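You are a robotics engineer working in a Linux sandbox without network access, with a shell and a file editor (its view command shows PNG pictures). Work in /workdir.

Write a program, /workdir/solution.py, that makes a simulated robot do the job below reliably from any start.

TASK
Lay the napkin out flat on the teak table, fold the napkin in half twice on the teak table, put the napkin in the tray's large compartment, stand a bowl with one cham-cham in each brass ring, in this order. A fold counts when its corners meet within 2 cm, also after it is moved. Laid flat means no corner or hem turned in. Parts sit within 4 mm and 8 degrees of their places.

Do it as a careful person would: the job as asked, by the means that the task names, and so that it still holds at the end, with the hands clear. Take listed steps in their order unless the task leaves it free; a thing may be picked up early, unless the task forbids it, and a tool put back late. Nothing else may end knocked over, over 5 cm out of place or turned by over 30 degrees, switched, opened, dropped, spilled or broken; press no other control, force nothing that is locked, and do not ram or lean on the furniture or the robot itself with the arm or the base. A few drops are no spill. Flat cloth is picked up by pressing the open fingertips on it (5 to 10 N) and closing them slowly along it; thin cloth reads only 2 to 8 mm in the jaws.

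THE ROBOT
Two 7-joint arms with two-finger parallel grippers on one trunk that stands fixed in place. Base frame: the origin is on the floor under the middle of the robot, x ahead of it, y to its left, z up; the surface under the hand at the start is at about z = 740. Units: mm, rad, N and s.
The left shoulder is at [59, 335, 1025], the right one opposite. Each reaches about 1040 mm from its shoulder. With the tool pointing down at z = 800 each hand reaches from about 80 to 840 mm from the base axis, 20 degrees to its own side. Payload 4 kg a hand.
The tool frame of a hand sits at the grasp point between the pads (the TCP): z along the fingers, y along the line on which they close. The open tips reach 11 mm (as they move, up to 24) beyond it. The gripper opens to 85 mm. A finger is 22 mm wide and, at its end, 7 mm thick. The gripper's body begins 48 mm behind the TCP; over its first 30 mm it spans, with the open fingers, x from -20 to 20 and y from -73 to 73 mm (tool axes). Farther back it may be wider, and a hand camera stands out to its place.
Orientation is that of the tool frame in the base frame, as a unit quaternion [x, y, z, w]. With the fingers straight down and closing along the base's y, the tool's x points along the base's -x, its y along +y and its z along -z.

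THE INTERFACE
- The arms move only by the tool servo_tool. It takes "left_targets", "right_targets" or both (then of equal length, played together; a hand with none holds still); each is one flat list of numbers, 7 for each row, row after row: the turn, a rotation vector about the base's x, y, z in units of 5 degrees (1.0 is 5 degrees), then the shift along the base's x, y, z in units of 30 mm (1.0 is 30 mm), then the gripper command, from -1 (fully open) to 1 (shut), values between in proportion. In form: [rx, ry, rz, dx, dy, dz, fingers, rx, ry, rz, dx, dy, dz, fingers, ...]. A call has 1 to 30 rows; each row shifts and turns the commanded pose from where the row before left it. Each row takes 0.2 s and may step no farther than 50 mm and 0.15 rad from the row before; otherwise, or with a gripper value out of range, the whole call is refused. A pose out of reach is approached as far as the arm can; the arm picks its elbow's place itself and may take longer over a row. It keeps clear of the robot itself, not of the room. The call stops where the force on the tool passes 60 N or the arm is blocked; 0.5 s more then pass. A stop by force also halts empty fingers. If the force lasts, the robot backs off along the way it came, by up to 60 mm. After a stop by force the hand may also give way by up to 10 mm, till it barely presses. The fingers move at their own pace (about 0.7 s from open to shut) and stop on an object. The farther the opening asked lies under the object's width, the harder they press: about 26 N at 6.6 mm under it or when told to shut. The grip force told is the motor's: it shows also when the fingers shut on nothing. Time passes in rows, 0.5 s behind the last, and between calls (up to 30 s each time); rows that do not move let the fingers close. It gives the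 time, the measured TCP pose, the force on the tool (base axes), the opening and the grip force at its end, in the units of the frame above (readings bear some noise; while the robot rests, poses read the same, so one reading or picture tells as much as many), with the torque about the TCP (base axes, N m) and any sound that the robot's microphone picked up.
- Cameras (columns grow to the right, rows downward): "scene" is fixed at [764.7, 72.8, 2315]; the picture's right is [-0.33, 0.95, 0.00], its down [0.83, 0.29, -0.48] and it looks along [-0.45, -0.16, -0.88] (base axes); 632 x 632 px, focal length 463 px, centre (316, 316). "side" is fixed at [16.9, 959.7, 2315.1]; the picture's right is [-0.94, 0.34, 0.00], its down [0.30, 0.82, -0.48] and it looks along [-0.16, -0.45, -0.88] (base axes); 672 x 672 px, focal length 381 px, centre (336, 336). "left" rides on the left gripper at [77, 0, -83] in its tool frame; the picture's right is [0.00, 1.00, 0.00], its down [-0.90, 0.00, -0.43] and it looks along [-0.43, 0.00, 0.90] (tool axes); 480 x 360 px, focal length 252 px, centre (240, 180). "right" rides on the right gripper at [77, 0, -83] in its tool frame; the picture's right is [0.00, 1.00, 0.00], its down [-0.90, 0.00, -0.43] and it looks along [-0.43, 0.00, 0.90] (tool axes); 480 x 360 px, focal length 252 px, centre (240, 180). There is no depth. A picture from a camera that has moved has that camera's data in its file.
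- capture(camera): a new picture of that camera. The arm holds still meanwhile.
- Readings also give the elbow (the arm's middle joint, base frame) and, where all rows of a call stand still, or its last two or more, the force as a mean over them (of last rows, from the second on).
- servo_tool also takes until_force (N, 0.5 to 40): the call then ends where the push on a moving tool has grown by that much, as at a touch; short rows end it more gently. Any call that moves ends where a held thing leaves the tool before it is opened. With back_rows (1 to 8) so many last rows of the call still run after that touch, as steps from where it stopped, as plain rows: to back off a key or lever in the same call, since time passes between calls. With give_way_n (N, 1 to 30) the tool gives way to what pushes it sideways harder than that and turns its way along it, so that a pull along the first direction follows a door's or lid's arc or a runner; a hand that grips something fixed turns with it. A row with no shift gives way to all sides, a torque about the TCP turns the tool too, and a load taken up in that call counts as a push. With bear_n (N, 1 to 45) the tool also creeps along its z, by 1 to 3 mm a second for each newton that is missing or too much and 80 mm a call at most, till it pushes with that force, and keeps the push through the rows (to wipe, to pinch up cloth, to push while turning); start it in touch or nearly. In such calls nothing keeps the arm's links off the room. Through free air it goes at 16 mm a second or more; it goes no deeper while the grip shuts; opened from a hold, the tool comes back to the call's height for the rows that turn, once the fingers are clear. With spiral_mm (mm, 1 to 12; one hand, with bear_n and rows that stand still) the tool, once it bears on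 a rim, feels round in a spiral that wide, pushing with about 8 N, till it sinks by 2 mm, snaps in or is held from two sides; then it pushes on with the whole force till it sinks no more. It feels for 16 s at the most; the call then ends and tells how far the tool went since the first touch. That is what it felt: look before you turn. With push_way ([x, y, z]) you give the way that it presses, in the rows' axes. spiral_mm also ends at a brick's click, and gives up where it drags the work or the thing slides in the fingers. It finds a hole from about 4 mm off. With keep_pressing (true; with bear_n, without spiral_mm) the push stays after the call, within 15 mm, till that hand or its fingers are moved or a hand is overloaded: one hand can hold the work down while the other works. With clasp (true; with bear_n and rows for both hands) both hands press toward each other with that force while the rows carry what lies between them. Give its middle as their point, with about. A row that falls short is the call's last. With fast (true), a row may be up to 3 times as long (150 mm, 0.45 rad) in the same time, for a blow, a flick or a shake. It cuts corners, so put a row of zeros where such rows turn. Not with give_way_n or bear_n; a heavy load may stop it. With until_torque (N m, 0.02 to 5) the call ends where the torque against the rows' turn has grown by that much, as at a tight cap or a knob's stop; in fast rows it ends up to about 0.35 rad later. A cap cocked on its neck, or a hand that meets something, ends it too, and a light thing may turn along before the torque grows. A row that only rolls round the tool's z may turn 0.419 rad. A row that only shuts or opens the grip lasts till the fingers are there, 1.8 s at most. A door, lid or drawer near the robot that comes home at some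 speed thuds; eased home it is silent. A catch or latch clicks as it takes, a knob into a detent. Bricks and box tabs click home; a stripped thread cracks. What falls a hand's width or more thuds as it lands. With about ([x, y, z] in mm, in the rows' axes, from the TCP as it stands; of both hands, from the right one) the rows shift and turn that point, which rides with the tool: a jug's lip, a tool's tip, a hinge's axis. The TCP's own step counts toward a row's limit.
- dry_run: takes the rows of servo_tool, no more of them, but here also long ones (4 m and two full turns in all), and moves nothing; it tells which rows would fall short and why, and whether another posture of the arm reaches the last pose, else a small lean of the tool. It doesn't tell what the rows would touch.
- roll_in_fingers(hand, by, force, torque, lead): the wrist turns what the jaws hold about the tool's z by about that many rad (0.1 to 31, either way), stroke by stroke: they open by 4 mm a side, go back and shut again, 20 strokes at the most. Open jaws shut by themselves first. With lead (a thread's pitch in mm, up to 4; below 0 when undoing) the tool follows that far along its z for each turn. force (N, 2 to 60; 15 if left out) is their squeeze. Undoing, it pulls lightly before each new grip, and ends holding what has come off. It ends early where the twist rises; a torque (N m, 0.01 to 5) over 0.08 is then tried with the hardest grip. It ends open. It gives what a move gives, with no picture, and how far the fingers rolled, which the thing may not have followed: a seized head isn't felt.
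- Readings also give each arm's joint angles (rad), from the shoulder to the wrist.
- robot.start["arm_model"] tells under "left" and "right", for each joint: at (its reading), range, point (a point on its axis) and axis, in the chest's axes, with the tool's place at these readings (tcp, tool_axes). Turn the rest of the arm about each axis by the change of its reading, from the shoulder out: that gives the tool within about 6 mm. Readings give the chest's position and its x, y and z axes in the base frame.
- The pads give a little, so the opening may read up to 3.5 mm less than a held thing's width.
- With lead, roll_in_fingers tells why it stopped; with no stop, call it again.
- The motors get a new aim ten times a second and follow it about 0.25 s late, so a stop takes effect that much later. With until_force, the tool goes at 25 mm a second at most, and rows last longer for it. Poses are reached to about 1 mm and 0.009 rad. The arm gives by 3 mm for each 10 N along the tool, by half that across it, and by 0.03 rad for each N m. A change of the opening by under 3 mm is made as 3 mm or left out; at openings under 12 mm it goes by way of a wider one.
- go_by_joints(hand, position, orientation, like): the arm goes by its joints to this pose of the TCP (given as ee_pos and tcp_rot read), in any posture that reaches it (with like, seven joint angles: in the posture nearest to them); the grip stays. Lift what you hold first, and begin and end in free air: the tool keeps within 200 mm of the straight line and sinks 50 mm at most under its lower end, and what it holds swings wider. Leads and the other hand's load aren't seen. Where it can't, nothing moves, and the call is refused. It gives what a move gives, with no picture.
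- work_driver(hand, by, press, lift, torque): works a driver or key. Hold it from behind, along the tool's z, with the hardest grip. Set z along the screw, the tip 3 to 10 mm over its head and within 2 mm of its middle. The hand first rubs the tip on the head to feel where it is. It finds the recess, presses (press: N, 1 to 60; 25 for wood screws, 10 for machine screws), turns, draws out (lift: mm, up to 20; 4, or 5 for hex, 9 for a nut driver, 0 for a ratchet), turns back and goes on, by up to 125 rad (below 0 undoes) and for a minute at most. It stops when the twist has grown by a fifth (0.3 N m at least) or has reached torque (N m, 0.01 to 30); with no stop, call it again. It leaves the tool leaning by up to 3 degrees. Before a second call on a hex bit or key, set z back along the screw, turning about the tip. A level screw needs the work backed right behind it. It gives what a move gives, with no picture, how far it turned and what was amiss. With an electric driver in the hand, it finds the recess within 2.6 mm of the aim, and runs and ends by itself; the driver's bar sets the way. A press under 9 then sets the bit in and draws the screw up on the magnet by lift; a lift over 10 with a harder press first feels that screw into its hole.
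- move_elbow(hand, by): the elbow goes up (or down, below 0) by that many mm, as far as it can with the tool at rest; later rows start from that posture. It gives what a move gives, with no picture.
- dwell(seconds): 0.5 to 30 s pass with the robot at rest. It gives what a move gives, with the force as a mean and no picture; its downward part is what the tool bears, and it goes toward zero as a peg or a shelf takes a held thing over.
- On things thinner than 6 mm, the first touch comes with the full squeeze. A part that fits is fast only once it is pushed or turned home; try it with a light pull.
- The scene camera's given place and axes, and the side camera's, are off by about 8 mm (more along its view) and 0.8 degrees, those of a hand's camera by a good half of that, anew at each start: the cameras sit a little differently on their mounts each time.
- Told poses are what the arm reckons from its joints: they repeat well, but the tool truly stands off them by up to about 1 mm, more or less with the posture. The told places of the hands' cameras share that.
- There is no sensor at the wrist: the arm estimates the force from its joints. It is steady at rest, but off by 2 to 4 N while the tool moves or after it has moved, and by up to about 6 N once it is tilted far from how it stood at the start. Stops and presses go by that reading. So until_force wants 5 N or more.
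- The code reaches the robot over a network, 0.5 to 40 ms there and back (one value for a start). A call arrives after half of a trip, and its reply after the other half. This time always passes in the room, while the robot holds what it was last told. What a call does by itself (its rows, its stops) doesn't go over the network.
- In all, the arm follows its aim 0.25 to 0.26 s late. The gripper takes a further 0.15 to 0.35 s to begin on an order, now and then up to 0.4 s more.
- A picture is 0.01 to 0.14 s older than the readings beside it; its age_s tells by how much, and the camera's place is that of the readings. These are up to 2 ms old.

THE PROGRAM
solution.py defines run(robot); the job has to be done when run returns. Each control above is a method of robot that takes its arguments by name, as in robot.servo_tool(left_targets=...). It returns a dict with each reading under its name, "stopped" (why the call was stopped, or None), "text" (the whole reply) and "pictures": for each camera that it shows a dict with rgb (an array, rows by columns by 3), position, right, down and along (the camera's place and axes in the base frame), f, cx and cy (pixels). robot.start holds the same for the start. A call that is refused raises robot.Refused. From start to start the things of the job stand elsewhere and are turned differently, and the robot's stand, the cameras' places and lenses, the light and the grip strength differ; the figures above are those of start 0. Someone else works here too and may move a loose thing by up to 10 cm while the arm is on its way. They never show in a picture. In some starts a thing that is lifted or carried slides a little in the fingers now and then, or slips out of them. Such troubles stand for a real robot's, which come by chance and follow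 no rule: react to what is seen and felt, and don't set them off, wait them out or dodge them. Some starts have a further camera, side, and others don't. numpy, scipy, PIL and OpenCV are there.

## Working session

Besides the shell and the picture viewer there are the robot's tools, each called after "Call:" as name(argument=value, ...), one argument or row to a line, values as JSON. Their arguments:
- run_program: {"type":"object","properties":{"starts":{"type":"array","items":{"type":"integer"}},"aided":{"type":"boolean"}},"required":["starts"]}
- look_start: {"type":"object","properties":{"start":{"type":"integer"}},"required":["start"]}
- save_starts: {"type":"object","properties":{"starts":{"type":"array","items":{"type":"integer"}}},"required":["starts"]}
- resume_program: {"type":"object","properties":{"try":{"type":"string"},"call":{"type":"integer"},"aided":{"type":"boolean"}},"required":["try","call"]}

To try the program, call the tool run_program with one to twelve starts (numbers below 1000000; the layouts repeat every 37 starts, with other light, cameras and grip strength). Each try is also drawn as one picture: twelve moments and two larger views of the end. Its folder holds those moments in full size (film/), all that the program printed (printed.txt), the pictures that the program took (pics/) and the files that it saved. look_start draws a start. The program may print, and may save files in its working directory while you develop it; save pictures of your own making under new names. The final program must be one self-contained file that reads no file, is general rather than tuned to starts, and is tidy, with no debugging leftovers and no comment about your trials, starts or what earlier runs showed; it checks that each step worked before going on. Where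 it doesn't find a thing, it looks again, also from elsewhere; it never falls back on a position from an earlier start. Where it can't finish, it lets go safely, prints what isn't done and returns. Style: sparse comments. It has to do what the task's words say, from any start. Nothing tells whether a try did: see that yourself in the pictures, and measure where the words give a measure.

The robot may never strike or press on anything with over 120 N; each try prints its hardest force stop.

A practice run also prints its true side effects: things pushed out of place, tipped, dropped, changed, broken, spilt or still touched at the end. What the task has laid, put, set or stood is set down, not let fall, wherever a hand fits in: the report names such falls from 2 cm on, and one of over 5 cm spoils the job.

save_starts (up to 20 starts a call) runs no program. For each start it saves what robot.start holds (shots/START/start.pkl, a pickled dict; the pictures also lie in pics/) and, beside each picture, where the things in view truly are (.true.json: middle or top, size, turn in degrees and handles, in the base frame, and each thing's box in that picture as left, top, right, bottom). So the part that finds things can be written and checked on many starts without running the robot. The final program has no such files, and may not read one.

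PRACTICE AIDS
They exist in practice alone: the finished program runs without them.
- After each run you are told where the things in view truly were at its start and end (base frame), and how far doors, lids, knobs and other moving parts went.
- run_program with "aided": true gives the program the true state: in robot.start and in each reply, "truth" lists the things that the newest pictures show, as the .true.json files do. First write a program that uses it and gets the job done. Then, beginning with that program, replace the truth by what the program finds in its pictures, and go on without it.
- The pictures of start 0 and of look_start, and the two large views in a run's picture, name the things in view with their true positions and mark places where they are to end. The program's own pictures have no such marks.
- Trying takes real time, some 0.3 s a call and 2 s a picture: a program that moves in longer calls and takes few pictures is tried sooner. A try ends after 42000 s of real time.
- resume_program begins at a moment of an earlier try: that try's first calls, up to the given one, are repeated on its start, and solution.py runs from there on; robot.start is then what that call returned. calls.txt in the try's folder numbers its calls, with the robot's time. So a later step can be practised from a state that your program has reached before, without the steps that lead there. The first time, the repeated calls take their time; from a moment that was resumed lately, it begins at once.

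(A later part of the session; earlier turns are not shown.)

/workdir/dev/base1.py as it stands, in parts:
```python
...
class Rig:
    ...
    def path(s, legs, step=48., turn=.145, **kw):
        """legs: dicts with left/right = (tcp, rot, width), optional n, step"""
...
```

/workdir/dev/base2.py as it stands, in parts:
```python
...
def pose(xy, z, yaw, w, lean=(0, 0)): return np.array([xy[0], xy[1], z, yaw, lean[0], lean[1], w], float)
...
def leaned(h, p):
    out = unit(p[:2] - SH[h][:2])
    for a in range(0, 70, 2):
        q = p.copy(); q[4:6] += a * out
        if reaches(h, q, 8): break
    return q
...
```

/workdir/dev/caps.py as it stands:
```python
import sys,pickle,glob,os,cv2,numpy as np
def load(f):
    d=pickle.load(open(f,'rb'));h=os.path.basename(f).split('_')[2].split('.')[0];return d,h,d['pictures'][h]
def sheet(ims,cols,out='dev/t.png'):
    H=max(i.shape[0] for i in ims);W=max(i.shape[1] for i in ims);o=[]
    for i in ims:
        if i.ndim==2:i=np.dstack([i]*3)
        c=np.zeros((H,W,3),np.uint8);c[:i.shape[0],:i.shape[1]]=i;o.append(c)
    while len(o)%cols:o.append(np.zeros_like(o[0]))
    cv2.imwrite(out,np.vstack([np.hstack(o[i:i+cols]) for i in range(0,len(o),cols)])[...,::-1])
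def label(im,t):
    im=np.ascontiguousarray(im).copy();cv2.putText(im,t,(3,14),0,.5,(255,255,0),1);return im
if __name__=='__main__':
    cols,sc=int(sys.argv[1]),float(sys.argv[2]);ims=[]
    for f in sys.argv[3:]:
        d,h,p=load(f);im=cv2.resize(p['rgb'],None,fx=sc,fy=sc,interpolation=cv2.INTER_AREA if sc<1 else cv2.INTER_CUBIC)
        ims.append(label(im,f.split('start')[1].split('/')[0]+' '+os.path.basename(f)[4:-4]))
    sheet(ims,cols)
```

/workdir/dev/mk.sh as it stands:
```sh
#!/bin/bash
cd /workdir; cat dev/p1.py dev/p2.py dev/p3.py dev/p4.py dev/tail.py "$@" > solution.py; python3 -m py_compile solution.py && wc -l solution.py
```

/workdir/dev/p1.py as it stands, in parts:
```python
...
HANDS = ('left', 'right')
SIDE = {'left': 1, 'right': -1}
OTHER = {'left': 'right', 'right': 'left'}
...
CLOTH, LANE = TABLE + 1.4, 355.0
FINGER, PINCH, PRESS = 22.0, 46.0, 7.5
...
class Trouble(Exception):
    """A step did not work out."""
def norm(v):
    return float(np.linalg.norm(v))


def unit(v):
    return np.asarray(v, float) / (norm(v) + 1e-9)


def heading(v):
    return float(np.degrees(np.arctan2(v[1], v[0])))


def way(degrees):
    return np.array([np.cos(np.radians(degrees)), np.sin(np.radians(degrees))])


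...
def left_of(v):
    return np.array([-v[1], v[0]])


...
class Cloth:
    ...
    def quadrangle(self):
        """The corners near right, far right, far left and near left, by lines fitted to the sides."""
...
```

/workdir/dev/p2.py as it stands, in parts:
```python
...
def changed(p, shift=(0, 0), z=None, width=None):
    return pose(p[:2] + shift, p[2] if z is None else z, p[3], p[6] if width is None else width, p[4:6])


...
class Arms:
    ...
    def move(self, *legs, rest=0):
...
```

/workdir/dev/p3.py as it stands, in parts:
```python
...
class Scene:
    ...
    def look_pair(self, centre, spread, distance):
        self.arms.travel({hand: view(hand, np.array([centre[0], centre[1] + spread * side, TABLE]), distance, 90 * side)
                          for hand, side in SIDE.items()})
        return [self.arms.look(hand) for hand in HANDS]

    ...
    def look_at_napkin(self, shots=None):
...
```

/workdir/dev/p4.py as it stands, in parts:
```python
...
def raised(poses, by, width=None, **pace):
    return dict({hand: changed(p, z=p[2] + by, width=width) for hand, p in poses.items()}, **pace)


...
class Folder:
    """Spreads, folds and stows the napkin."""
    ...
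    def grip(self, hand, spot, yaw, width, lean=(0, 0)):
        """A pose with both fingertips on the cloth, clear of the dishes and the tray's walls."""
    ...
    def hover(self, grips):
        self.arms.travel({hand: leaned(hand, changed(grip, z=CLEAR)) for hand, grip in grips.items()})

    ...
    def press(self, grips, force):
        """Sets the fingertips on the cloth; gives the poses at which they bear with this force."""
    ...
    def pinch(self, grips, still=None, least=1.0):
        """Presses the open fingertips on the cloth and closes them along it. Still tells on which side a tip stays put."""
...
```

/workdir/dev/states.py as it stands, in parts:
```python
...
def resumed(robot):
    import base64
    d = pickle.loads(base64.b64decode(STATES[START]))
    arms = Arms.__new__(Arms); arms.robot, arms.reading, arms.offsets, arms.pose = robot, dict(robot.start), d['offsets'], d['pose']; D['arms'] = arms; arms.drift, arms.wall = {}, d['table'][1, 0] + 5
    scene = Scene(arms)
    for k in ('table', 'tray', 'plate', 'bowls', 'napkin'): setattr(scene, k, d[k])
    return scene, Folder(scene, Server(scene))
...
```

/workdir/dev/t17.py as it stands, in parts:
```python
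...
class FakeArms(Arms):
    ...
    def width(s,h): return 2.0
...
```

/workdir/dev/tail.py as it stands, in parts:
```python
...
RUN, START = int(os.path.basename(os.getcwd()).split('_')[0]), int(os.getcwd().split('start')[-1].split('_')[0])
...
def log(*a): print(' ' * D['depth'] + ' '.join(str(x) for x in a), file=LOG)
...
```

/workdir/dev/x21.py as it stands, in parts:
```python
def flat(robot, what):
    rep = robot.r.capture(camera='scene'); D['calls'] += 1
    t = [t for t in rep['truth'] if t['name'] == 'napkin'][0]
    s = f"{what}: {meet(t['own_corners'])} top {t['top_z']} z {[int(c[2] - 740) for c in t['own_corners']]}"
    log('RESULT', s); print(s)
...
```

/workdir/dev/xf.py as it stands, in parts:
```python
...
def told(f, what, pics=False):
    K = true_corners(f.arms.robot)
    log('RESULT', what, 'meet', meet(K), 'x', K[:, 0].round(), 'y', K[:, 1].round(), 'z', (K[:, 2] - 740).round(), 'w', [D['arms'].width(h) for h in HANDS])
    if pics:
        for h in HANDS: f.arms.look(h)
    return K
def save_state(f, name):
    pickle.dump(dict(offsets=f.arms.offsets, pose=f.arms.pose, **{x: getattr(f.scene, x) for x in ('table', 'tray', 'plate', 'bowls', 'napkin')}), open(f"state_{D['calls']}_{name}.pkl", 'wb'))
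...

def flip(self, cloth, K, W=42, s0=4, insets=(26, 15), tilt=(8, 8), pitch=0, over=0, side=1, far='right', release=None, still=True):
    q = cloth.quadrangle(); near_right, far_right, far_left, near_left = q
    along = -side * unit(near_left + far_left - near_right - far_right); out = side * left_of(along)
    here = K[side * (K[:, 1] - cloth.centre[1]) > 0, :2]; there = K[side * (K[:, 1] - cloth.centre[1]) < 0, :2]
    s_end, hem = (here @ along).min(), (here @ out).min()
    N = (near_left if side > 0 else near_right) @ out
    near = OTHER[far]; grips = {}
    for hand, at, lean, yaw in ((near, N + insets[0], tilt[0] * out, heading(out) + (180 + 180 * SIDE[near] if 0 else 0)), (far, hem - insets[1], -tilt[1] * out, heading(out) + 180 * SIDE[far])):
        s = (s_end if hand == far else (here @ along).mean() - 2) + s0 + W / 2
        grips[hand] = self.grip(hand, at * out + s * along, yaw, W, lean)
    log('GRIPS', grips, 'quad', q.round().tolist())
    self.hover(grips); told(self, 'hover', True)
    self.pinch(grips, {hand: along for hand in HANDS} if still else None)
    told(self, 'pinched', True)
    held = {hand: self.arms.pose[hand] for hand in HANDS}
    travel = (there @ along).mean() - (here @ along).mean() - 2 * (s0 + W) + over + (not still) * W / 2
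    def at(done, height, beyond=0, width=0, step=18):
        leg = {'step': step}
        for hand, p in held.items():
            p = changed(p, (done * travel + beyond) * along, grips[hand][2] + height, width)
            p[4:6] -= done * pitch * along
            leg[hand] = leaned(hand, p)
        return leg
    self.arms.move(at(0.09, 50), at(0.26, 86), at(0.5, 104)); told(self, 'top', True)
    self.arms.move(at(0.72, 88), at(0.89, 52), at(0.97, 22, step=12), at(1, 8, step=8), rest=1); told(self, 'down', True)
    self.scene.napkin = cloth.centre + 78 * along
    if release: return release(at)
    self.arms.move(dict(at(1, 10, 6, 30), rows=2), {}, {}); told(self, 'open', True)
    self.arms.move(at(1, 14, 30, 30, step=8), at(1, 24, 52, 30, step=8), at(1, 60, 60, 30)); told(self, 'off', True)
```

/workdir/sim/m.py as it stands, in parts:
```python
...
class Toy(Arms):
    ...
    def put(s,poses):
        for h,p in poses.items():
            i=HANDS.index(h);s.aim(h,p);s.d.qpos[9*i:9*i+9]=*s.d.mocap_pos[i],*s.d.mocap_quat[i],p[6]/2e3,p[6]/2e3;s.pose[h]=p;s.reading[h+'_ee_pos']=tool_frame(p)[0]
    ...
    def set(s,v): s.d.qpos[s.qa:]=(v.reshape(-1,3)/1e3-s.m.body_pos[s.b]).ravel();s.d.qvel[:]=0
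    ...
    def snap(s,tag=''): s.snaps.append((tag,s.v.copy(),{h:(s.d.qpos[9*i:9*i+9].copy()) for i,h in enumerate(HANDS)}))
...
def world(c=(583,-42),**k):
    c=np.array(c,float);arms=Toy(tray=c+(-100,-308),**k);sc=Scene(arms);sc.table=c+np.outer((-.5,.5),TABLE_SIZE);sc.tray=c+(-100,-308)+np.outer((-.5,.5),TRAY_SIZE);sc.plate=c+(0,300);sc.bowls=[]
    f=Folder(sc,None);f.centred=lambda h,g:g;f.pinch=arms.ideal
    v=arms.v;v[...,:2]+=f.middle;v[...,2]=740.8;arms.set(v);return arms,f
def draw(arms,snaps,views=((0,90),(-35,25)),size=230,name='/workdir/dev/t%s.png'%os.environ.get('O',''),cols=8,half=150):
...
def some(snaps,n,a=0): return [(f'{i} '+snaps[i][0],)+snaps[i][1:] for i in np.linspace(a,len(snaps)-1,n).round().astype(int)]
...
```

View /workdir/dev/t.png

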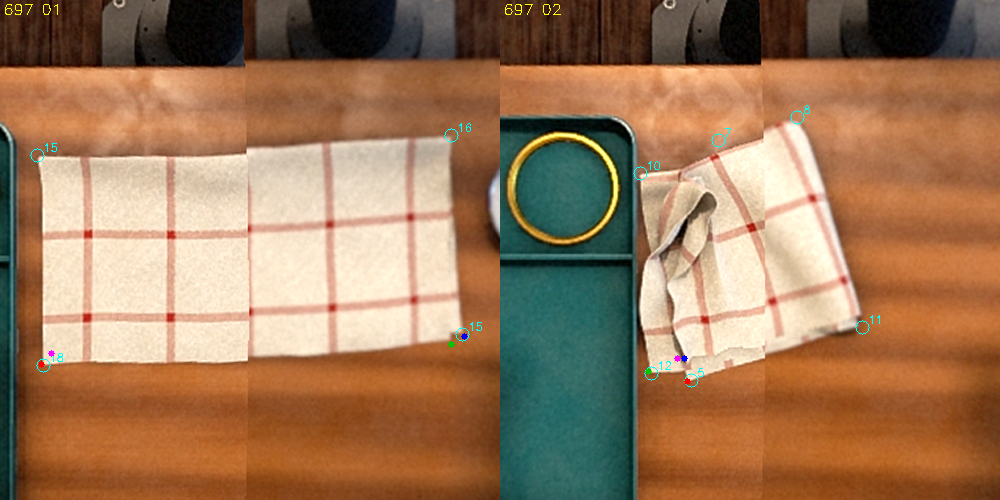

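```bash
cd /workdir && cat > dev/t30.py <<'E'
import sys,glob,re,ast,numpy as np
np.set_printoptions(precision=0,suppress=True)
for d in sorted(sum([glob.glob('runs/'+a+'*') for a in sys.argv[1:]],[])):
    L=open(d+'/log.txt').read().split('\n');last=None;quad=None
    for i,l in enumerate(L):
        if '= TRUE [[' in l: last=np.array(ast.literal_eval(re.search(r'\[\[.*?\]\]',l).group()),float)
        if l.strip().startswith('> fold_first'): flat=last
        if l.strip().startswith('> fold_second'):
            strip=last;j=next((j for j in range(i,len(L)) if '= TRUE [[' in L[j]),None)
            if j is None: continue
            K=np.array(ast.literal_eval(re.search(r'\[\[.*?\]\]',L[j]).group()),float)
            ws=[re.findall(r'w([\d.]+)/',x) for x in L[i:j] if 'servo' in x];ws=[w for w in ws if w and max(map(float,w))<14][-1:]
            top=np.argsort(-flat[:,0])[:2];bot=np.argsort(-flat[:,0])[2:]
            A,D=top[np.argsort(-flat[top,1])];B,C=bot[np.argsort(-flat[bot,1])]
            o=[A,B,C,D];m=K[[B,C],:2].mean(0)
            rect=re.search(r'rect (\[.*?\])',L[j-1]).group(1)
            print(d[5:],'strip du',(strip[[A,D],0]-strip[[B,C],0]),'ds',(strip[[A,D],1]-strip[[B,C],1])*[1,-1],'| u',K[o,0]-m[0],'v',K[o,1]-m[1],'max',round(max(np.linalg.norm(a-b) for a in K for b in K)),ws,rect)
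E
python3 dev/t30.py 039 040 041 047 048 049 050 051 052 053 054 2>&1 | cut -c1-200
```

```text
047_start485 strip du [6. 3.] ds [-10.   4.] | u [110.   6.  -6. 140.] v [ -2.  44. -44. -21.] max 150 [['2.0', '1.6']] [212.5 215.1]
047_start486 strip du [10.  5.] ds [-12.   8.] | u [ 17.  10. -10.   5.] v [-14.   6.  -6.  -8.] max 28 [['2.3', '2.3']] [161. 174.]
047_start495 strip du [4. 4.] ds [-10.   4.] | u [74.  9. -9. 91.] v [-27.  23. -23. -33.] max 100 [['2.4', '2.0']] [192.6 200.3]
047_start496 strip du [1. 6.] ds [-8.  2.] | u [ 2.  1. -1.  8.] v [ -8.   1.  -1. -12.] max 15 [['1.6', '3.2']] [162.1 164. ]
047_start499 strip du [  8. -35.] ds [-13.  -1.] | u [ 86. -11.  11.  86.] v [-34.   9.  -9. -47.] max 112 [['2.8', '2.0']] [175.1 195.5]
048_start522 strip du [4. 5.] ds [-11.   5.] | u [ 4.  1. -1.  3.] v [-22.   2.  -2. -18.] max 24 [['2.4', '11.6']] [162.7 171.7]
048_start528 strip du [4. 0.] ds [ 1. -9.] | u [10. -4.  4. 14.] v [-15.   1.  -1. -34.] max 39 [['2.1', '3.1']] [161.3 170.9]
048_start539 strip du [8. 2.] ds [ 3. -9.] | u [ 22.  16. -16.  14.] v [-18. -17.  17. -42.] max 66 [['1.6', '2.4']] [175.8 187.5]
048_start544 strip du [-9.  5.] ds [-21.   2.] | u [-24. -14.  14.  28.] v [ -2.  18. -18. -38.] max 71 [['2.0', '3.6']] [180.4 188.9]
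```

```bash
cd /workdir/sim && cat e.py go.sh jobs1; head -c 2500 w.py; tail -5 out1
```

```text
# e.py 'func(args)' ... : runs each in the toy (2 at a time); W= world args; draws V snapshots of each
exec(open('/workdir/sim/m.py').read());exec(open('/workdir/sim/w.py').read())
import multiprocessing as mp
def job(e):
    global arms,f
    e,_,w=e.partition('|');k=eval(f'dict({w})');t=time.time();arms,f=world(**k);exec(e,globals());arms.wait(.2);arms.snap()
    print(e,w,'laid',getattr(arms,'laid',''),'->',max(arms.meet()),arms.meet(),'top',int(arms.v[...,2].max()),f'{time.time()-t:.0f}s',flush=True)
    return e+' '+w,arms.snaps
if __name__=='__main__':
    with mp.Pool(2,maxtasksperchild=1) as P: R=P.map(job,sys.argv[1:],1)
    pickle.dump(R,open('/workdir/sim/last%s.pkl'%os.environ.get('O',''),'wb'))
    arms,f=world();draw(arms,[(e[e.find('(')+1:][:34],)+s[-1][1:] for e,s in R],views=((180,90),),half=135,cols=min(8,len(R)))
#!/bin/bash
# go.sh n : runs sim/jobs$n
cd /workdir; mapfile -t J < sim/jobs$1; O=s$1 python3 sim/e.py "${J[@]}" > sim/out$1 2>&1; grep -v '^  ' sim/out$1 | sort
cl()|flip=0
cl()|flip=1
cl(brush=80)|flip=0
cl(brush=80)|flip=1
cl(pitch=30)|flip=0
cl(pitch=30)|flip=1
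cl(pitch=54)|flip=0
cl(pitch=54)|flip=1
cl(roll=50)|flip=0
cl(roll=50)|flip=1
cl(turn=-15)|flip=0
cl(turn=15)|flip=0
def one(pitch=42,roll=0,turn=0,unpitch=0,inset=24,hanging=None,brush=80,shear=6,ahead=-90,stay=0,lean=22,low=13):
    strip(arms,f,shear=shear);nr,fr,fl,nl=Seen(arms).quadrangle();o=way(0);h='right';Y=150
    v=arms.v;v[...,1]+=Y;arms.set(v);spot=arms.v[8,8,:2]+inset*o
    g=pose(spot,CLOTH+4,-180,PINCH,lean*o);f.pinch({h:g});n=way(ahead)
    H=hanging or 150+40*min(1,pitch/35);a=way(ahead+turn)
    def at(xy,z,r=0,up=0,w=0): return {h:pose(xy,CLOTH+z+4,-180,w,(lean-pitch+up*unpitch)*o-r*roll*n)}
    xy=spot+60*o;arms.move(dict(at(xy,H+28),step=20),{'rows':4});end=xy+(.85*H+15+brush)*a
    curve=((0.85,H-20,0),(0.62,.72*H,.3),(0.42,.54*H,.55),(0.26,.33*H,.8),(0.15,.15*H,1))
    arms.move(at(xy,H+14),*(dict(at(end-(l*H+15)*a,z,r,r),step=22) for l,z,r in curve),dict(at(end-15*a,low,1,1),step=14),dict(at(end,low,1,1),step=9));arms.snap('laid')
    arms.move(dict(at(end+12*a,low,1,1,24),rows=2),{},dict(at(end+43*a,low+1,1,1,24),step=12),at(end+43*a,60,1,1,24))
def hang(pitch=42,inset=24,shear=6,lean=22,H=215):
    strip(arms,f,shear=shear);o=way(0);h='right'
    v=arms.v;v[...,1]+=150;arms.set(v);spot=arms.v[8,8,:2]+inset*o
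    f.pinch({h:pose(spot,CLOTH+4,-180,PINCH,lean*o)})
    top=pose(spot+60*o,CLOTH+H,-180,0,(lean-pitch)*o);arms.move({h:top,'step':20},{'rows':6});arms.snap('hang')
    return top
def rep(top):
    v=arms.v-top[:3];print('  ridge top',v[16,8],v[14,8],'bot',v[0,8],v[2,8],'M',v[8,0],v[8,16],'K',*[v[c] for c in CORN],flush=True)
def frame(p): return p[:3],tool_frame(p)[1]
def two(pitch=30,inset=24,shear=6,lean=22,H=205,along=108,deep=26,flean=-10,droop=0,brush=90,hanging=140,low=13,side=0,roll=0,tip=30,pull=0,adv=12):
    top=hang(pitch,inset,shear,lean,H);o=way(0);c,s=np.cos(np.radians(pitch+droop)),np.sin(np.radians(pitch+droop))
    r,u=np.array([c,0,-s]),np.array([s,0,c])
    tip0=top[:3]+along*r+(19-deep)*u+(0,side,0);far=pose(tip0,tip0[2],180,OPEN,(flean-pitch-droop)*o);fz=tool_frame(far)[1].apply([0,0,1])
    up=far.copy();up[:3]-=70*fz;arms.put({'left':up});arms.feel('left',1)
    pre=far.copy();pre[:3]-=adv*fz;arms.move({'left':pre,'step':25});arms.move({'left':changed(pre,width=45),'rows':2});arms.snap('open');arms.move({'left':changed(far,width=6.5),'rows':6},{});arms.snap('grip')
    v=arms.v.reshape(-1,3);loc=tool_frame(far)[1].inv().apply(v-far[:3]);ids=np.flatnonzero((abs(loc[:,0])<17)&(abs(loc[:,1])<8)&(loc[:,2]<8)&(loc[:,2]>-44))[:24]
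    print('  tips',loc[1*N+8],loc[15*N+8])
    arms.pin('left',ids,v[ids]);arms.feel('left',cl(pitch=54) flip=0 laid  81 u[41, 2, -2, 15] v[-67, -2, 2, -39]hang[[-16,22,-198],[-23,8,-200],[-25,-6,-200],[-11,-23,-199]] -> 81 [38, 76, 5, 44, 40, 81] top 778 52s
cl(roll=50) flip=0 laid  35 u[22, 3, -3, 14] v[-23, -1, 1, -17]hang[[18,19,-198],[9,10,-201],[9,-5,-201],[19,-23,-198]] -> 35 [11, 29, 7, 25, 19, 35] top 775 53s
cl(roll=50) flip=1 laid  35 u[25, 10, -10, 4] v[-11, 10, -10, -24]hang[[21,23,-199],[10,8,-201],[8,-9,-201],[16,-19,-198]] -> 35 [25, 26, 28, 20, 35, 34] top 790 52s
cl(turn=15) flip=0 laid  76 u[34, 11, -11, -3] v[-52, -10, 10, 1]hang[[18,19,-198],[9,10,-201],[9,-5,-201],[19,-23,-198]] -> 75 [63, 47, 29, 12, 17, 75] top 796 53s
cl(turn=-15) flip=0 laid  35 u[14, 13, -13, 7] v[-1, 6, -6, -28]hang[[18,19,-198],[9,10,-201],[9,-5,-201],[19,-23,-198]] -> 35 [28, 8, 28, 29, 35, 28] top 787 55s
```

```bash
cd /workdir/sim && cat >> w.py <<'E'

PATHS=dict(real=((.09,50),(.26,86),(.5,104),(.72,88),(.89,52),(.97,22),(1,8)),
 low=((.08,30),(.25,52),(.5,70),(.75,62),(.92,40),(1,16),(1,8)),
 flat=((.1,28),(.3,42),(.6,48),(.85,42),(1,26),(1,8)),
 high=((0,45),(.2,100),(.5,122),(.78,100),(.95,55),(1,22),(1,8)))
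def res(tag=''):
    v=arms.v;d=v[16,0,:2]
    P=lambda *c:np.array([v[x]-v[c[-1]] for x in c[:-1]]).round().astype(int).tolist()
    print('  ',tag,'A,B,C rel D',P((0,16),(16,16),(16,0),(0,0)),'N1-N2',P((8,16),(8,0)),'C-N2',P((8,8),(8,0)),'moved K2',(v[0,0]-arms.v0[0,0])[:2].round(),'N2',(v[8,0]-arms.v0[8,0])[:2].round(),'apex N',int(np.argmax(v[8,:,1])),'M',int(np.argmax(v[0,:,1])),flush=True)
def fl(path='real',shear=6,ins=(26,15),over=0,lead=0,pitch=0,sweep=((6,10,30),(30,14,30),(52,24,30),(60,60,30)),step=18,real=0,W=42,s0=4,hold=2):
    strip(arms,f,shear=shear);v=arms.v;v[...,1]+=120;arms.set(v);arms.v0=v=arms.v.copy();a=way(-90);o=way(0)
    xs={'left':v[8,16,0]+ins[0],'right':v[0,16,0]-ins[1]}
    g={h:pose((xs[h],v[0,16,1]-(s0+W/2 if real else 20)),CLOTH+1.5,0 if h=='left' else -180,W,(8 if h=='left' else -8,0)) for h in HANDS}
    if real: arms.put(raised(g,40));Folder.pinch(f,g,{h:a for h in HANDS})
    else: f.pinch(g,{h:a for h in HANDS})
    held=dict(arms.pose);travel=held['right'][1]-v[0,0,1]-40+over
    def at(done,z,beyond=0,w=0,step=step):
        leg={h:changed(p,(done*travel+beyond+(h=='left')*lead*np.sin(np.pi*min(done,1)))*a,g[h][2]+z,w) for h,p in held.items()}
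        for h in HANDS: leg[h][4:6]-=done*pitch*a
        return dict(leg,step=step)
    arms.move(*(at(*p) for p in PATHS.get(path,path)[:-2]),*(at(*p,step=10) for p in PATHS.get(path,path)[-2:]));res('down');arms.snap('down')
    b,z,w=sweep[0];arms.move(dict(at(1,z,b,w),rows=2),*[{}]*hold,*(at(1,z,b,w,10) for b,z,w in sweep[1:]));res('off')
E
cat > s.py <<'E'
# s.py n [O] [first]: snapshots of last runs, one row pair each
exec(open('/workdir/sim/m.py').read())
R=pickle.load(open('/workdir/sim/last%s.pkl'%(sys.argv[2] if len(sys.argv)>2 else ''),'rb'));n=int(sys.argv[1]);arms,f=world()
draw(arms,sum([some(s,n,int(sys.argv[3]) if len(sys.argv)>3 else 0) for e,s in R],[]),views=((180,90),(0,12)),size=190,cols=n,half=140,name='/workdir/dev/t.png')
E
cd /workdir; timeout 500 python3 sim/e.py "fl()|flip=0" "fl('low')|flip=0" && python3 sim/s.py 8 '' 2
```

```text
   down A,B,C rel D [[-5, 39, 8], [-3, 45, 11], [-3, -5, 1]] N1-N2 [[7, 60, 9]] C-N2 [[-2, 151, 13]] moved K2 [5. 1.] N2 [ 3. -3.] apex N 8 M 8
   down A,B,C rel D [[-8, 40, 8], [-6, 47, 11], [-3, -5, 1]] N1-N2 [[3, 64, 7]] C-N2 [[-5, 154, 5]] moved K2 [ 8. -1.] N2 [ 7. -7.] apex N 8 M 8
   off A,B,C rel D [[-4, 5, 4], [-7, -1, 3], [-3, -4, 1]] N1-N2 [[5, 8, 27]] C-N2 [[-3, 156, 3]] moved K2 [5. 1.] N2 [ 3. -4.] apex N 8 M 8
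fl() flip=0 laid  -> 10 [5, 7, 8, 5, 10, 7] top 768 65s
   off A,B,C rel D [[-6, 7, 12], [-8, -1, 6], [-6, 0, 16]] N1-N2 [[4, 10, 26]] C-N2 [[-5, 156, 1]] moved K2 [ 8. -1.] N2 [ 7. -8.] apex N 8 M 8
fl('low') flip=0 laid  -> 14 [9, 9, 13, 14, 9, 10] top 767 69s
```

View /workdir/dev/t.png

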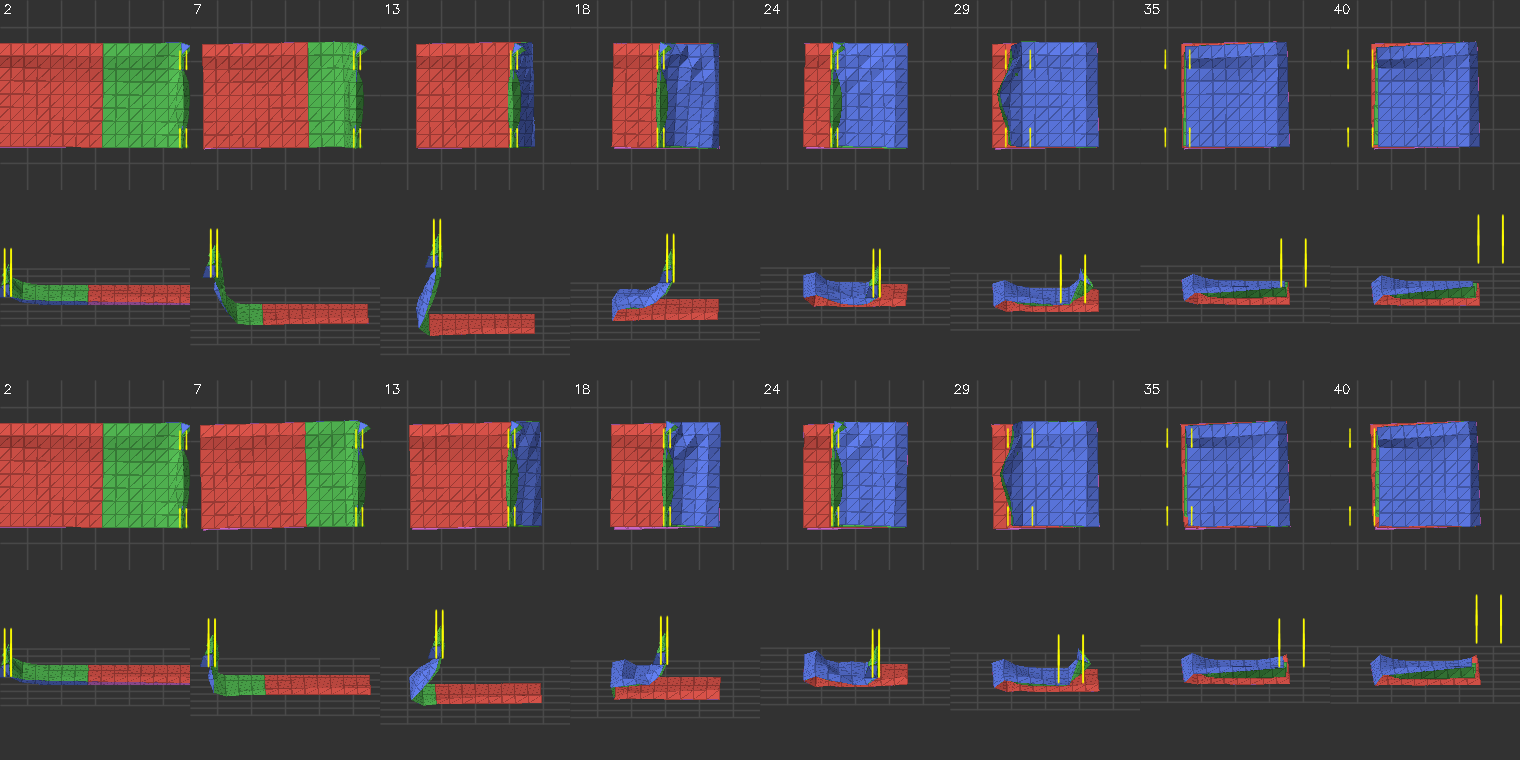

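```bash
cd /workdir; cat > dev/z.py <<'E'
import sys,os,cv2,numpy as np
sys.path.insert(0,'/workdir/dev')
from caps import *
# z.py cols scale x0 y0 x1 y1 caps...: brightened crops
cols,sc=int(sys.argv[1]),float(sys.argv[2]);x0,y0,x1,y1=map(int,sys.argv[3:7]);ims=[]
for f in sys.argv[7:]:
    d,h,p=load(f);im=p['rgb'][y0:y1,x0:x1].astype('f');im=(255*np.clip(im/np.percentile(im,99.5),0,1)**.65).astype('u1')
    ims.append(label(cv2.resize(im,None,fx=sc,fy=sc,interpolation=cv2.INTER_CUBIC),f.split('runs/')[1][:3]+' '+f.split('start')[1][:3]+' '+os.path.basename(f)[4:-5]))
sheet(ims,cols)
E
python3 dev/z.py 4 1.7 130 90 350 300 $(ls runs/079_start697/cap_*left* | sed -n 3,6p) $(ls runs/079_start697/cap_*right* | sed -n 3,6p)
```

```text
(no output)
```

View /workdir/dev/t.png

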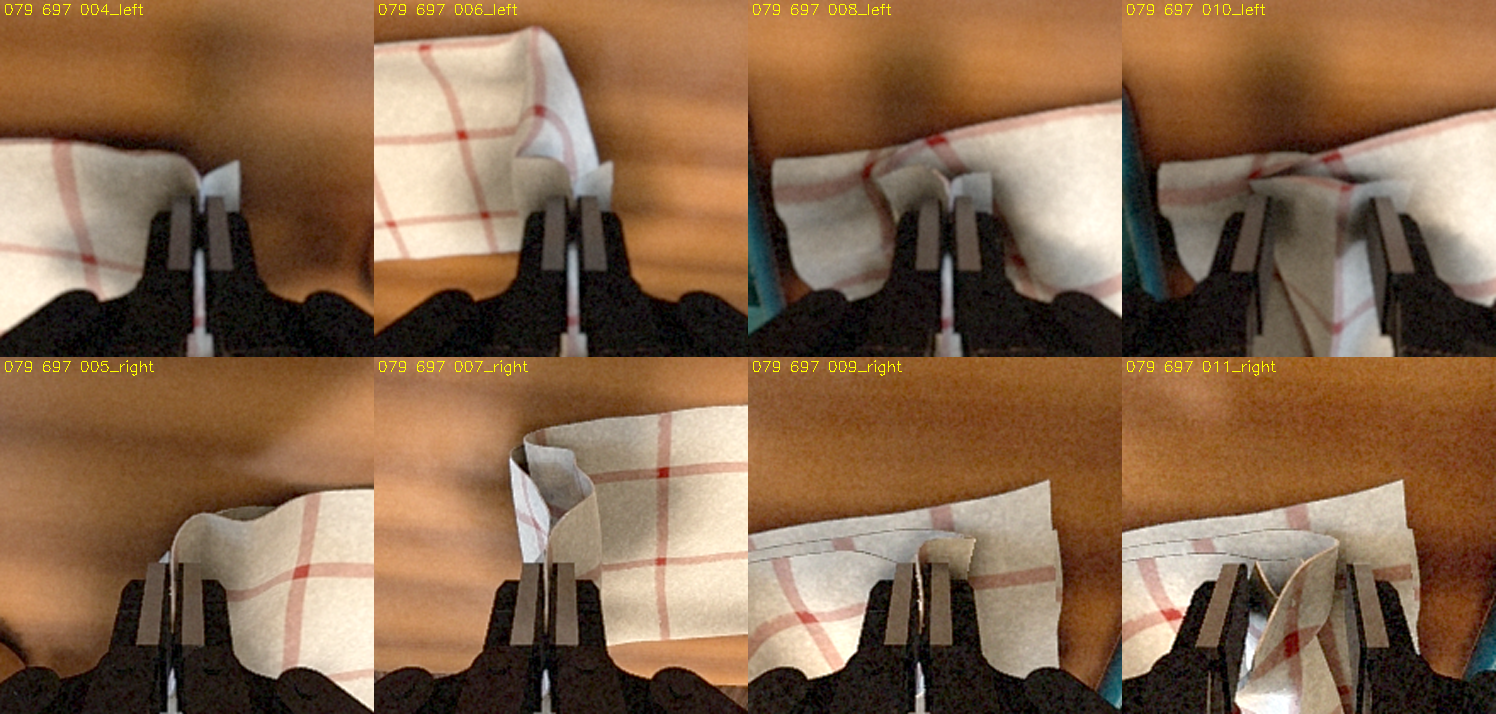

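```bash
cd /workdir && python3 - <<'E'
s=open('/workdir/dev/xf.py').read()
s=s[:s.index('def flip(')]+'''
ARC = ((0.09, 50), (0.26, 86), (0.5, 104), (0.72, 88), (0.89, 52))
def flip(self, cloth, K, W=(46, 46), inner=(38, 38), insets=(26, 15), tilt=(8, 8), pitch=0, over=0, side=1, far='right', arc=ARC,
         sweep=((6, 10, 30), (34, 11, 30), (62, 13, 30), (70, 60, 30))):
    q = cloth.quadrangle(); near_right, far_right, far_left, near_left = q
    along = -side * unit(near_left + far_left - near_right - far_right); out = side * left_of(along)
    here = K[side * (K[:, 1] - cloth.centre[1]) > 0, :2]; there = K[side * (K[:, 1] - cloth.centre[1]) < 0, :2]
    N = (near_left if side > 0 else near_right) @ out
    near = OTHER[far]; grips = {}
    for k, (hand, at, lean, yaw, s) in enumerate(((near, N + insets[0], tilt[0] * out, heading(out), (here @ along).mean() - 1),
                                   (far, (here @ out).min() - insets[1], -tilt[1] * out, heading(out) + 180 * SIDE[far], (here @ along).min()))):
        grips[hand] = self.grip(hand, at * out + (s + inner[k] - W[k] / 2) * along, yaw, W[k], lean)
    log('GRIPS', grips, 'quad', q.round().tolist())
    self.hover(grips)
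    pinch(self, grips, along)
    told(self, 'pinched', True)
    held = {hand: self.arms.pose[hand] for hand in HANDS}
    def at(done, height, beyond=0, width=0, step=18):
        leg = {'step': step}
        for hand, p in held.items():
            travel = (there @ along).mean() - 39 + over - p[:2] @ along
            p = changed(p, (done * travel + beyond) * along, grips[hand][2] + height, width)
            p[4:6] -= done * pitch * along
            leg[hand] = leaned(hand, p)
        return leg
    self.arms.move(*(at(*p) for p in arc), at(0.97, 22, step=12), at(1, 8, step=8), rest=1); told(self, 'down', True)
    self.scene.napkin = cloth.centre + 78 * along
    b, z, w = sweep[0]
    self.arms.move(dict(at(1, z, b, w), rows=2), {}, {}, *(at(1, z, b, w, step=8 if z < 30 else 30) for b, z, w in sweep[1:]))
def pinch(self, grips, along):
    arms, pressed = self.arms, self.press(grips, PRESS)
    legs = [{hand: changed(p, done * p[6] / 2 * along, width=(1 - done) * p[6]) for hand, p in pressed.items()} for done in np.linspace(0, 1, 8)]
    arms.move(*legs, rest=2)
    for eased in (0, 1, 2):
        if max(arms.width(hand) for hand in grips) > 3.2: arms.move(raised(legs[-1], eased), rest=2)
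    with contextlib.suppress(Trouble): arms.move(raised(legs[-1], 8, step=8), rest=1)
    if min(map(arms.width, grips)) < 0.6: told(self, 'missed', True); raise Trouble('missed')
    arms.move(raised(legs[-1], 25, step=9))
'''
open('/workdir/dev/xf.py','w').write(s)
E
cat > dev/x30.py <<'E'
V = {80: dict(), 81: dict(W=(38, 38), inner=(39, 40)), 82: dict(W=(46, 38), inner=(28, 40), insets=(34, 15))}
def trial(robot):
    scene, f = resumed(robot)
    cloth = scene.look_at_napkin(scene.look_pair(scene.napkin, 95, 340) if 0 else None); K = told(f, 'strip')
    flip(f, cloth, K, **V[RUN]); cloth = scene.look_at_napkin(); told(f, 'quarter'); save_state(f, 'stow')
E
dev/mk.sh dev/states.py dev/xf.py dev/x30.py
```

```text
1644 solution.py
```

Call:
resume_program(
  try="076_start697",
  call=51,
  aided=true,
)

```text
start 697: the program ran to its end; ended at 121 s after 26 calls; force stops 0; side effects: none; picture: runs/080_start697/film.png
truly, at the start (base frame, mm): napkin middle [498.0, -52.0, 763.0], its own corners [[601.0, -88.0, 741.0], [538.0, -1.0, 741.0], [491.0, 64.0, 752.0], [403.0, -151.0, 741.0]], 30% lying open; teak table top [633.0, -42.0, 740.0], turned 90.0 degrees; tray's large compartment top [584.0, -350.0, 744.0], turned 90.0 degrees; steel katori bowl middle [430.0, 264.0, 754.0], turned 78.0 degrees; coconut cham-cham middle [623.0, 295.0, 755.0], turned 173.0 degrees; steel katori bowl middle [445.0, 149.0, 754.0], turned 6.0 degrees; coconut cham-cham middle [615.0, 241.0, 755.0], turned 173.0 degrees; sweets plate middle [619.0, 268.0, 748.0], turned 83.0 degrees; teal tray middle [533.0, -350.0, 749.0], turned -90.0 degrees; large brass crown middle [555.0, 555.0, 747.0], turned -90.0 degrees; chrome bezel middle [665.0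, 522.0, 743.0], turned -90.0 degrees
truly, at the end (base frame, mm): napkin middle [479.0, -151.0, 744.0], its own corners [[553.0, -222.0, 741.0], [566.0, -219.0, 741.0], [559.0, -211.0, 757.0], [547.0, -215.0, 741.0]], 27% lying open; teak table top [633.0, -42.0, 740.0], turned 90.0 degrees; tray's large compartment top [587.0, -369.0, 744.0], turned 93.0 degrees; steel katori bowl middle [430.0, 264.0, 754.0], turned 78.0 degrees; coconut cham-cham middle [623.0, 295.0, 755.0], turned 173.0 degrees; steel katori bowl middle [445.0, 149.0, 754.0], turned 6.0 degrees; coconut cham-cham middle [615.0, 241.0, 755.0], turned 173.0 degrees; teal tray middle [536.0, -372.0, 749.0], turned -87.0 degrees; sweets plate middle [619.0, 268.0, 748.0], turned 83.0 degrees
```

Call:
resume_program(
  try="076_start697",
  call=51,
  aided=true,
)

```text
start 697: the program ran to its end; ended at 122 s after 26 calls; force stops 0; side effects: none; picture: runs/081_start697/film.png
truly, at the start (base frame, mm): napkin middle [498.0, -52.0, 763.0], its own corners [[601.0, -88.0, 741.0], [538.0, -1.0, 741.0], [491.0, 64.0, 752.0], [403.0, -151.0, 741.0]], 30% lying open; teak table top [633.0, -42.0, 740.0], turned 90.0 degrees; tray's large compartment top [584.0, -350.0, 744.0], turned 90.0 degrees; steel katori bowl middle [430.0, 264.0, 754.0], turned 78.0 degrees; coconut cham-cham middle [623.0, 295.0, 755.0], turned 173.0 degrees; steel katori bowl middle [445.0, 149.0, 754.0], turned 6.0 degrees; coconut cham-cham middle [615.0, 241.0, 755.0], turned 173.0 degrees; sweets plate middle [619.0, 268.0, 748.0], turned 83.0 degrees; teal tray middle [533.0, -350.0, 749.0], turned -90.0 degrees; large brass crown middle [555.0, 555.0, 747.0], turned -90.0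 degrees; chrome bezel middle [665.0, 522.0, 743.0], turned -90.0 degrees
truly, at the end (base frame, mm): napkin middle [485.0, -148.0, 743.0], its own corners [[563.0, -223.0, 742.0], [561.0, -224.0, 742.0], [559.0, -208.0, 757.0], [556.0, -215.0, 741.0]], 27% lying open; teak table top [633.0, -42.0, 740.0], turned 90.0 degrees; tray's large compartment top [587.0, -369.0, 744.0], turned 93.0 degrees; steel katori bowl middle [430.0, 264.0, 754.0], turned 78.0 degrees; coconut cham-cham middle [623.0, 295.0, 755.0], turned 173.0 degrees; steel katori bowl middle [445.0, 149.0, 754.0], turned 6.0 degrees; coconut cham-cham middle [615.0, 241.0, 755.0], turned 173.0 degrees; teal tray middle [536.0, -372.0, 749.0], turned -87.0 degrees; sweets plate middle [619.0, 268.0, 748.0], turned 83.0 degrees
```

Call:
resume_program(
  try="076_start697",
  call=51,
  aided=true,
)

```text
start 697: the program ran to its end; ended at 95 s after 4 calls; force stops 0; side effects: none; picture: runs/082_start697/film.png
truly, at the start (base frame, mm): napkin middle [498.0, -52.0, 763.0], its own corners [[601.0, -88.0, 741.0], [538.0, -1.0, 741.0], [491.0, 64.0, 752.0], [403.0, -151.0, 741.0]], 30% lying open; teak table top [633.0, -42.0, 740.0], turned 90.0 degrees; tray's large compartment top [584.0, -350.0, 744.0], turned 90.0 degrees; steel katori bowl middle [430.0, 264.0, 754.0], turned 78.0 degrees; coconut cham-cham middle [623.0, 295.0, 755.0], turned 173.0 degrees; steel katori bowl middle [445.0, 149.0, 754.0], turned 6.0 degrees; coconut cham-cham middle [615.0, 241.0, 755.0], turned 173.0 degrees; sweets plate middle [619.0, 268.0, 748.0], turned 83.0 degrees; teal tray middle [533.0, -350.0, 749.0], turned -90.0 degrees; large brass crown middle [555.0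, 555.0, 747.0], turned -90.0 degrees; chrome bezel middle [665.0, 522.0, 743.0], turned -90.0 degrees
truly, at the end (base frame, mm): napkin middle [479.0, -68.0, 742.0], its own corners [[562.0, -226.0, 741.0], [547.0, 86.0, 743.0], [541.0, 96.0, 742.0], [554.0, -218.0, 741.0]], 50% lying open; teak table top [633.0, -42.0, 740.0], turned 90.0 degrees; tray's large compartment top [584.0, -350.0, 744.0], turned 90.0 degrees; steel katori bowl middle [430.0, 264.0, 754.0], turned 78.0 degrees; coconut cham-cham middle [623.0, 295.0, 755.0], turned 173.0 degrees; steel katori bowl middle [445.0, 149.0, 754.0], turned 6.0 degrees; coconut cham-cham middle [615.0, 241.0, 755.0], turned 173.0 degrees; teal tray middle [533.0, -350.0, 749.0], turned -90.0 degrees; sweets plate middle [619.0, 268.0, 748.0], turned 83.0 degrees
EXC Trouble('the fingers have no room')
```

```bash
cd /workdir; grep -hE "RESULT [pdqm]|TROUBLE|Error" runs/08[012]_start697/log.txt | cut -c1-230; python3 dev/f3.py 3 420 'zzz|^$' 'runs/08[012]_start697' ; python3 - <<'E'
import sys,glob,pickle,cv2,numpy as np
sys.path.insert(0,'/workdir/dev')
from caps import *
ims=[]
for r in sorted(glob.glob('runs/08[012]_start697')):
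    for f in sorted(glob.glob(r+'/cap_*'))[2:6]:
        d,h,p=load(f);im=p['rgb'][100:290,135:345].astype('f');im=(255*np.clip(im/np.percentile(im,99.5),0,1)**.65).astype('u1')
        ims.append(label(cv2.resize(im,None,fx=1.4,fy=1.4,interpolation=cv2.INTER_CUBIC),r[5:8]+f[-16:-5]))
    d=pickle.load(open(sorted(glob.glob(r+'/cloth_*.pkl'))[-1],'rb'));c=((d['outline'].min(0)+d['outline'].max(0))/2-d['origin']).astype(int)
    im=d['rgb'][max(c[0]-115,0):c[0]+115,max(c[1]-125,0):c[1]+125].astype('f');ims.append(cv2.resize((255*np.clip(im/np.percentile(im,99),0,1)).astype('u1'),(290,266)))
sheet(ims,5)
E
```

```text
RESULT pinched meet [282, 28, 272, 9, 279, 275] x [552. 543. 540. 546.] y [-219.   59.   59. -212.] z [ 1. 50. 22.  1.] w [6.8, 2.3]
RESULT down meet [50, 27, 31, 11, 38, 46] x [553. 557. 554. 546.] y [-219. -183. -182. -211.] z [ 1. 36.  9.  1.] w [6.8, 2.3]
RESULT quarter meet [13, 19, 20, 9, 20, 19] x [553. 566. 559. 547.] y [-222. -219. -211. -215.] z [ 1.  1. 17.  1.] w [85.3, 84.8]
RESULT pinched meet [283, 30, 273, 10, 280, 277] x [564. 538. 542. 556.] y [-221.   56.   57. -215.] z [ 1. 55. 25.  1.] w [3.6, 2.3]
RESULT down meet [55, 28, 34, 10, 41, 50] x [563. 552. 557. 556.] y [-222. -184. -183. -215.] z [ 2. 40. 12.  1.] w [3.6, 2.3]
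RESULT quarter meet [2, 22, 18, 11, 22, 10] x [563. 561. 559. 556.] y [-223. -224. -208. -215.] z [ 2.  2. 17.  1.] w [85.3, 85.3]
```

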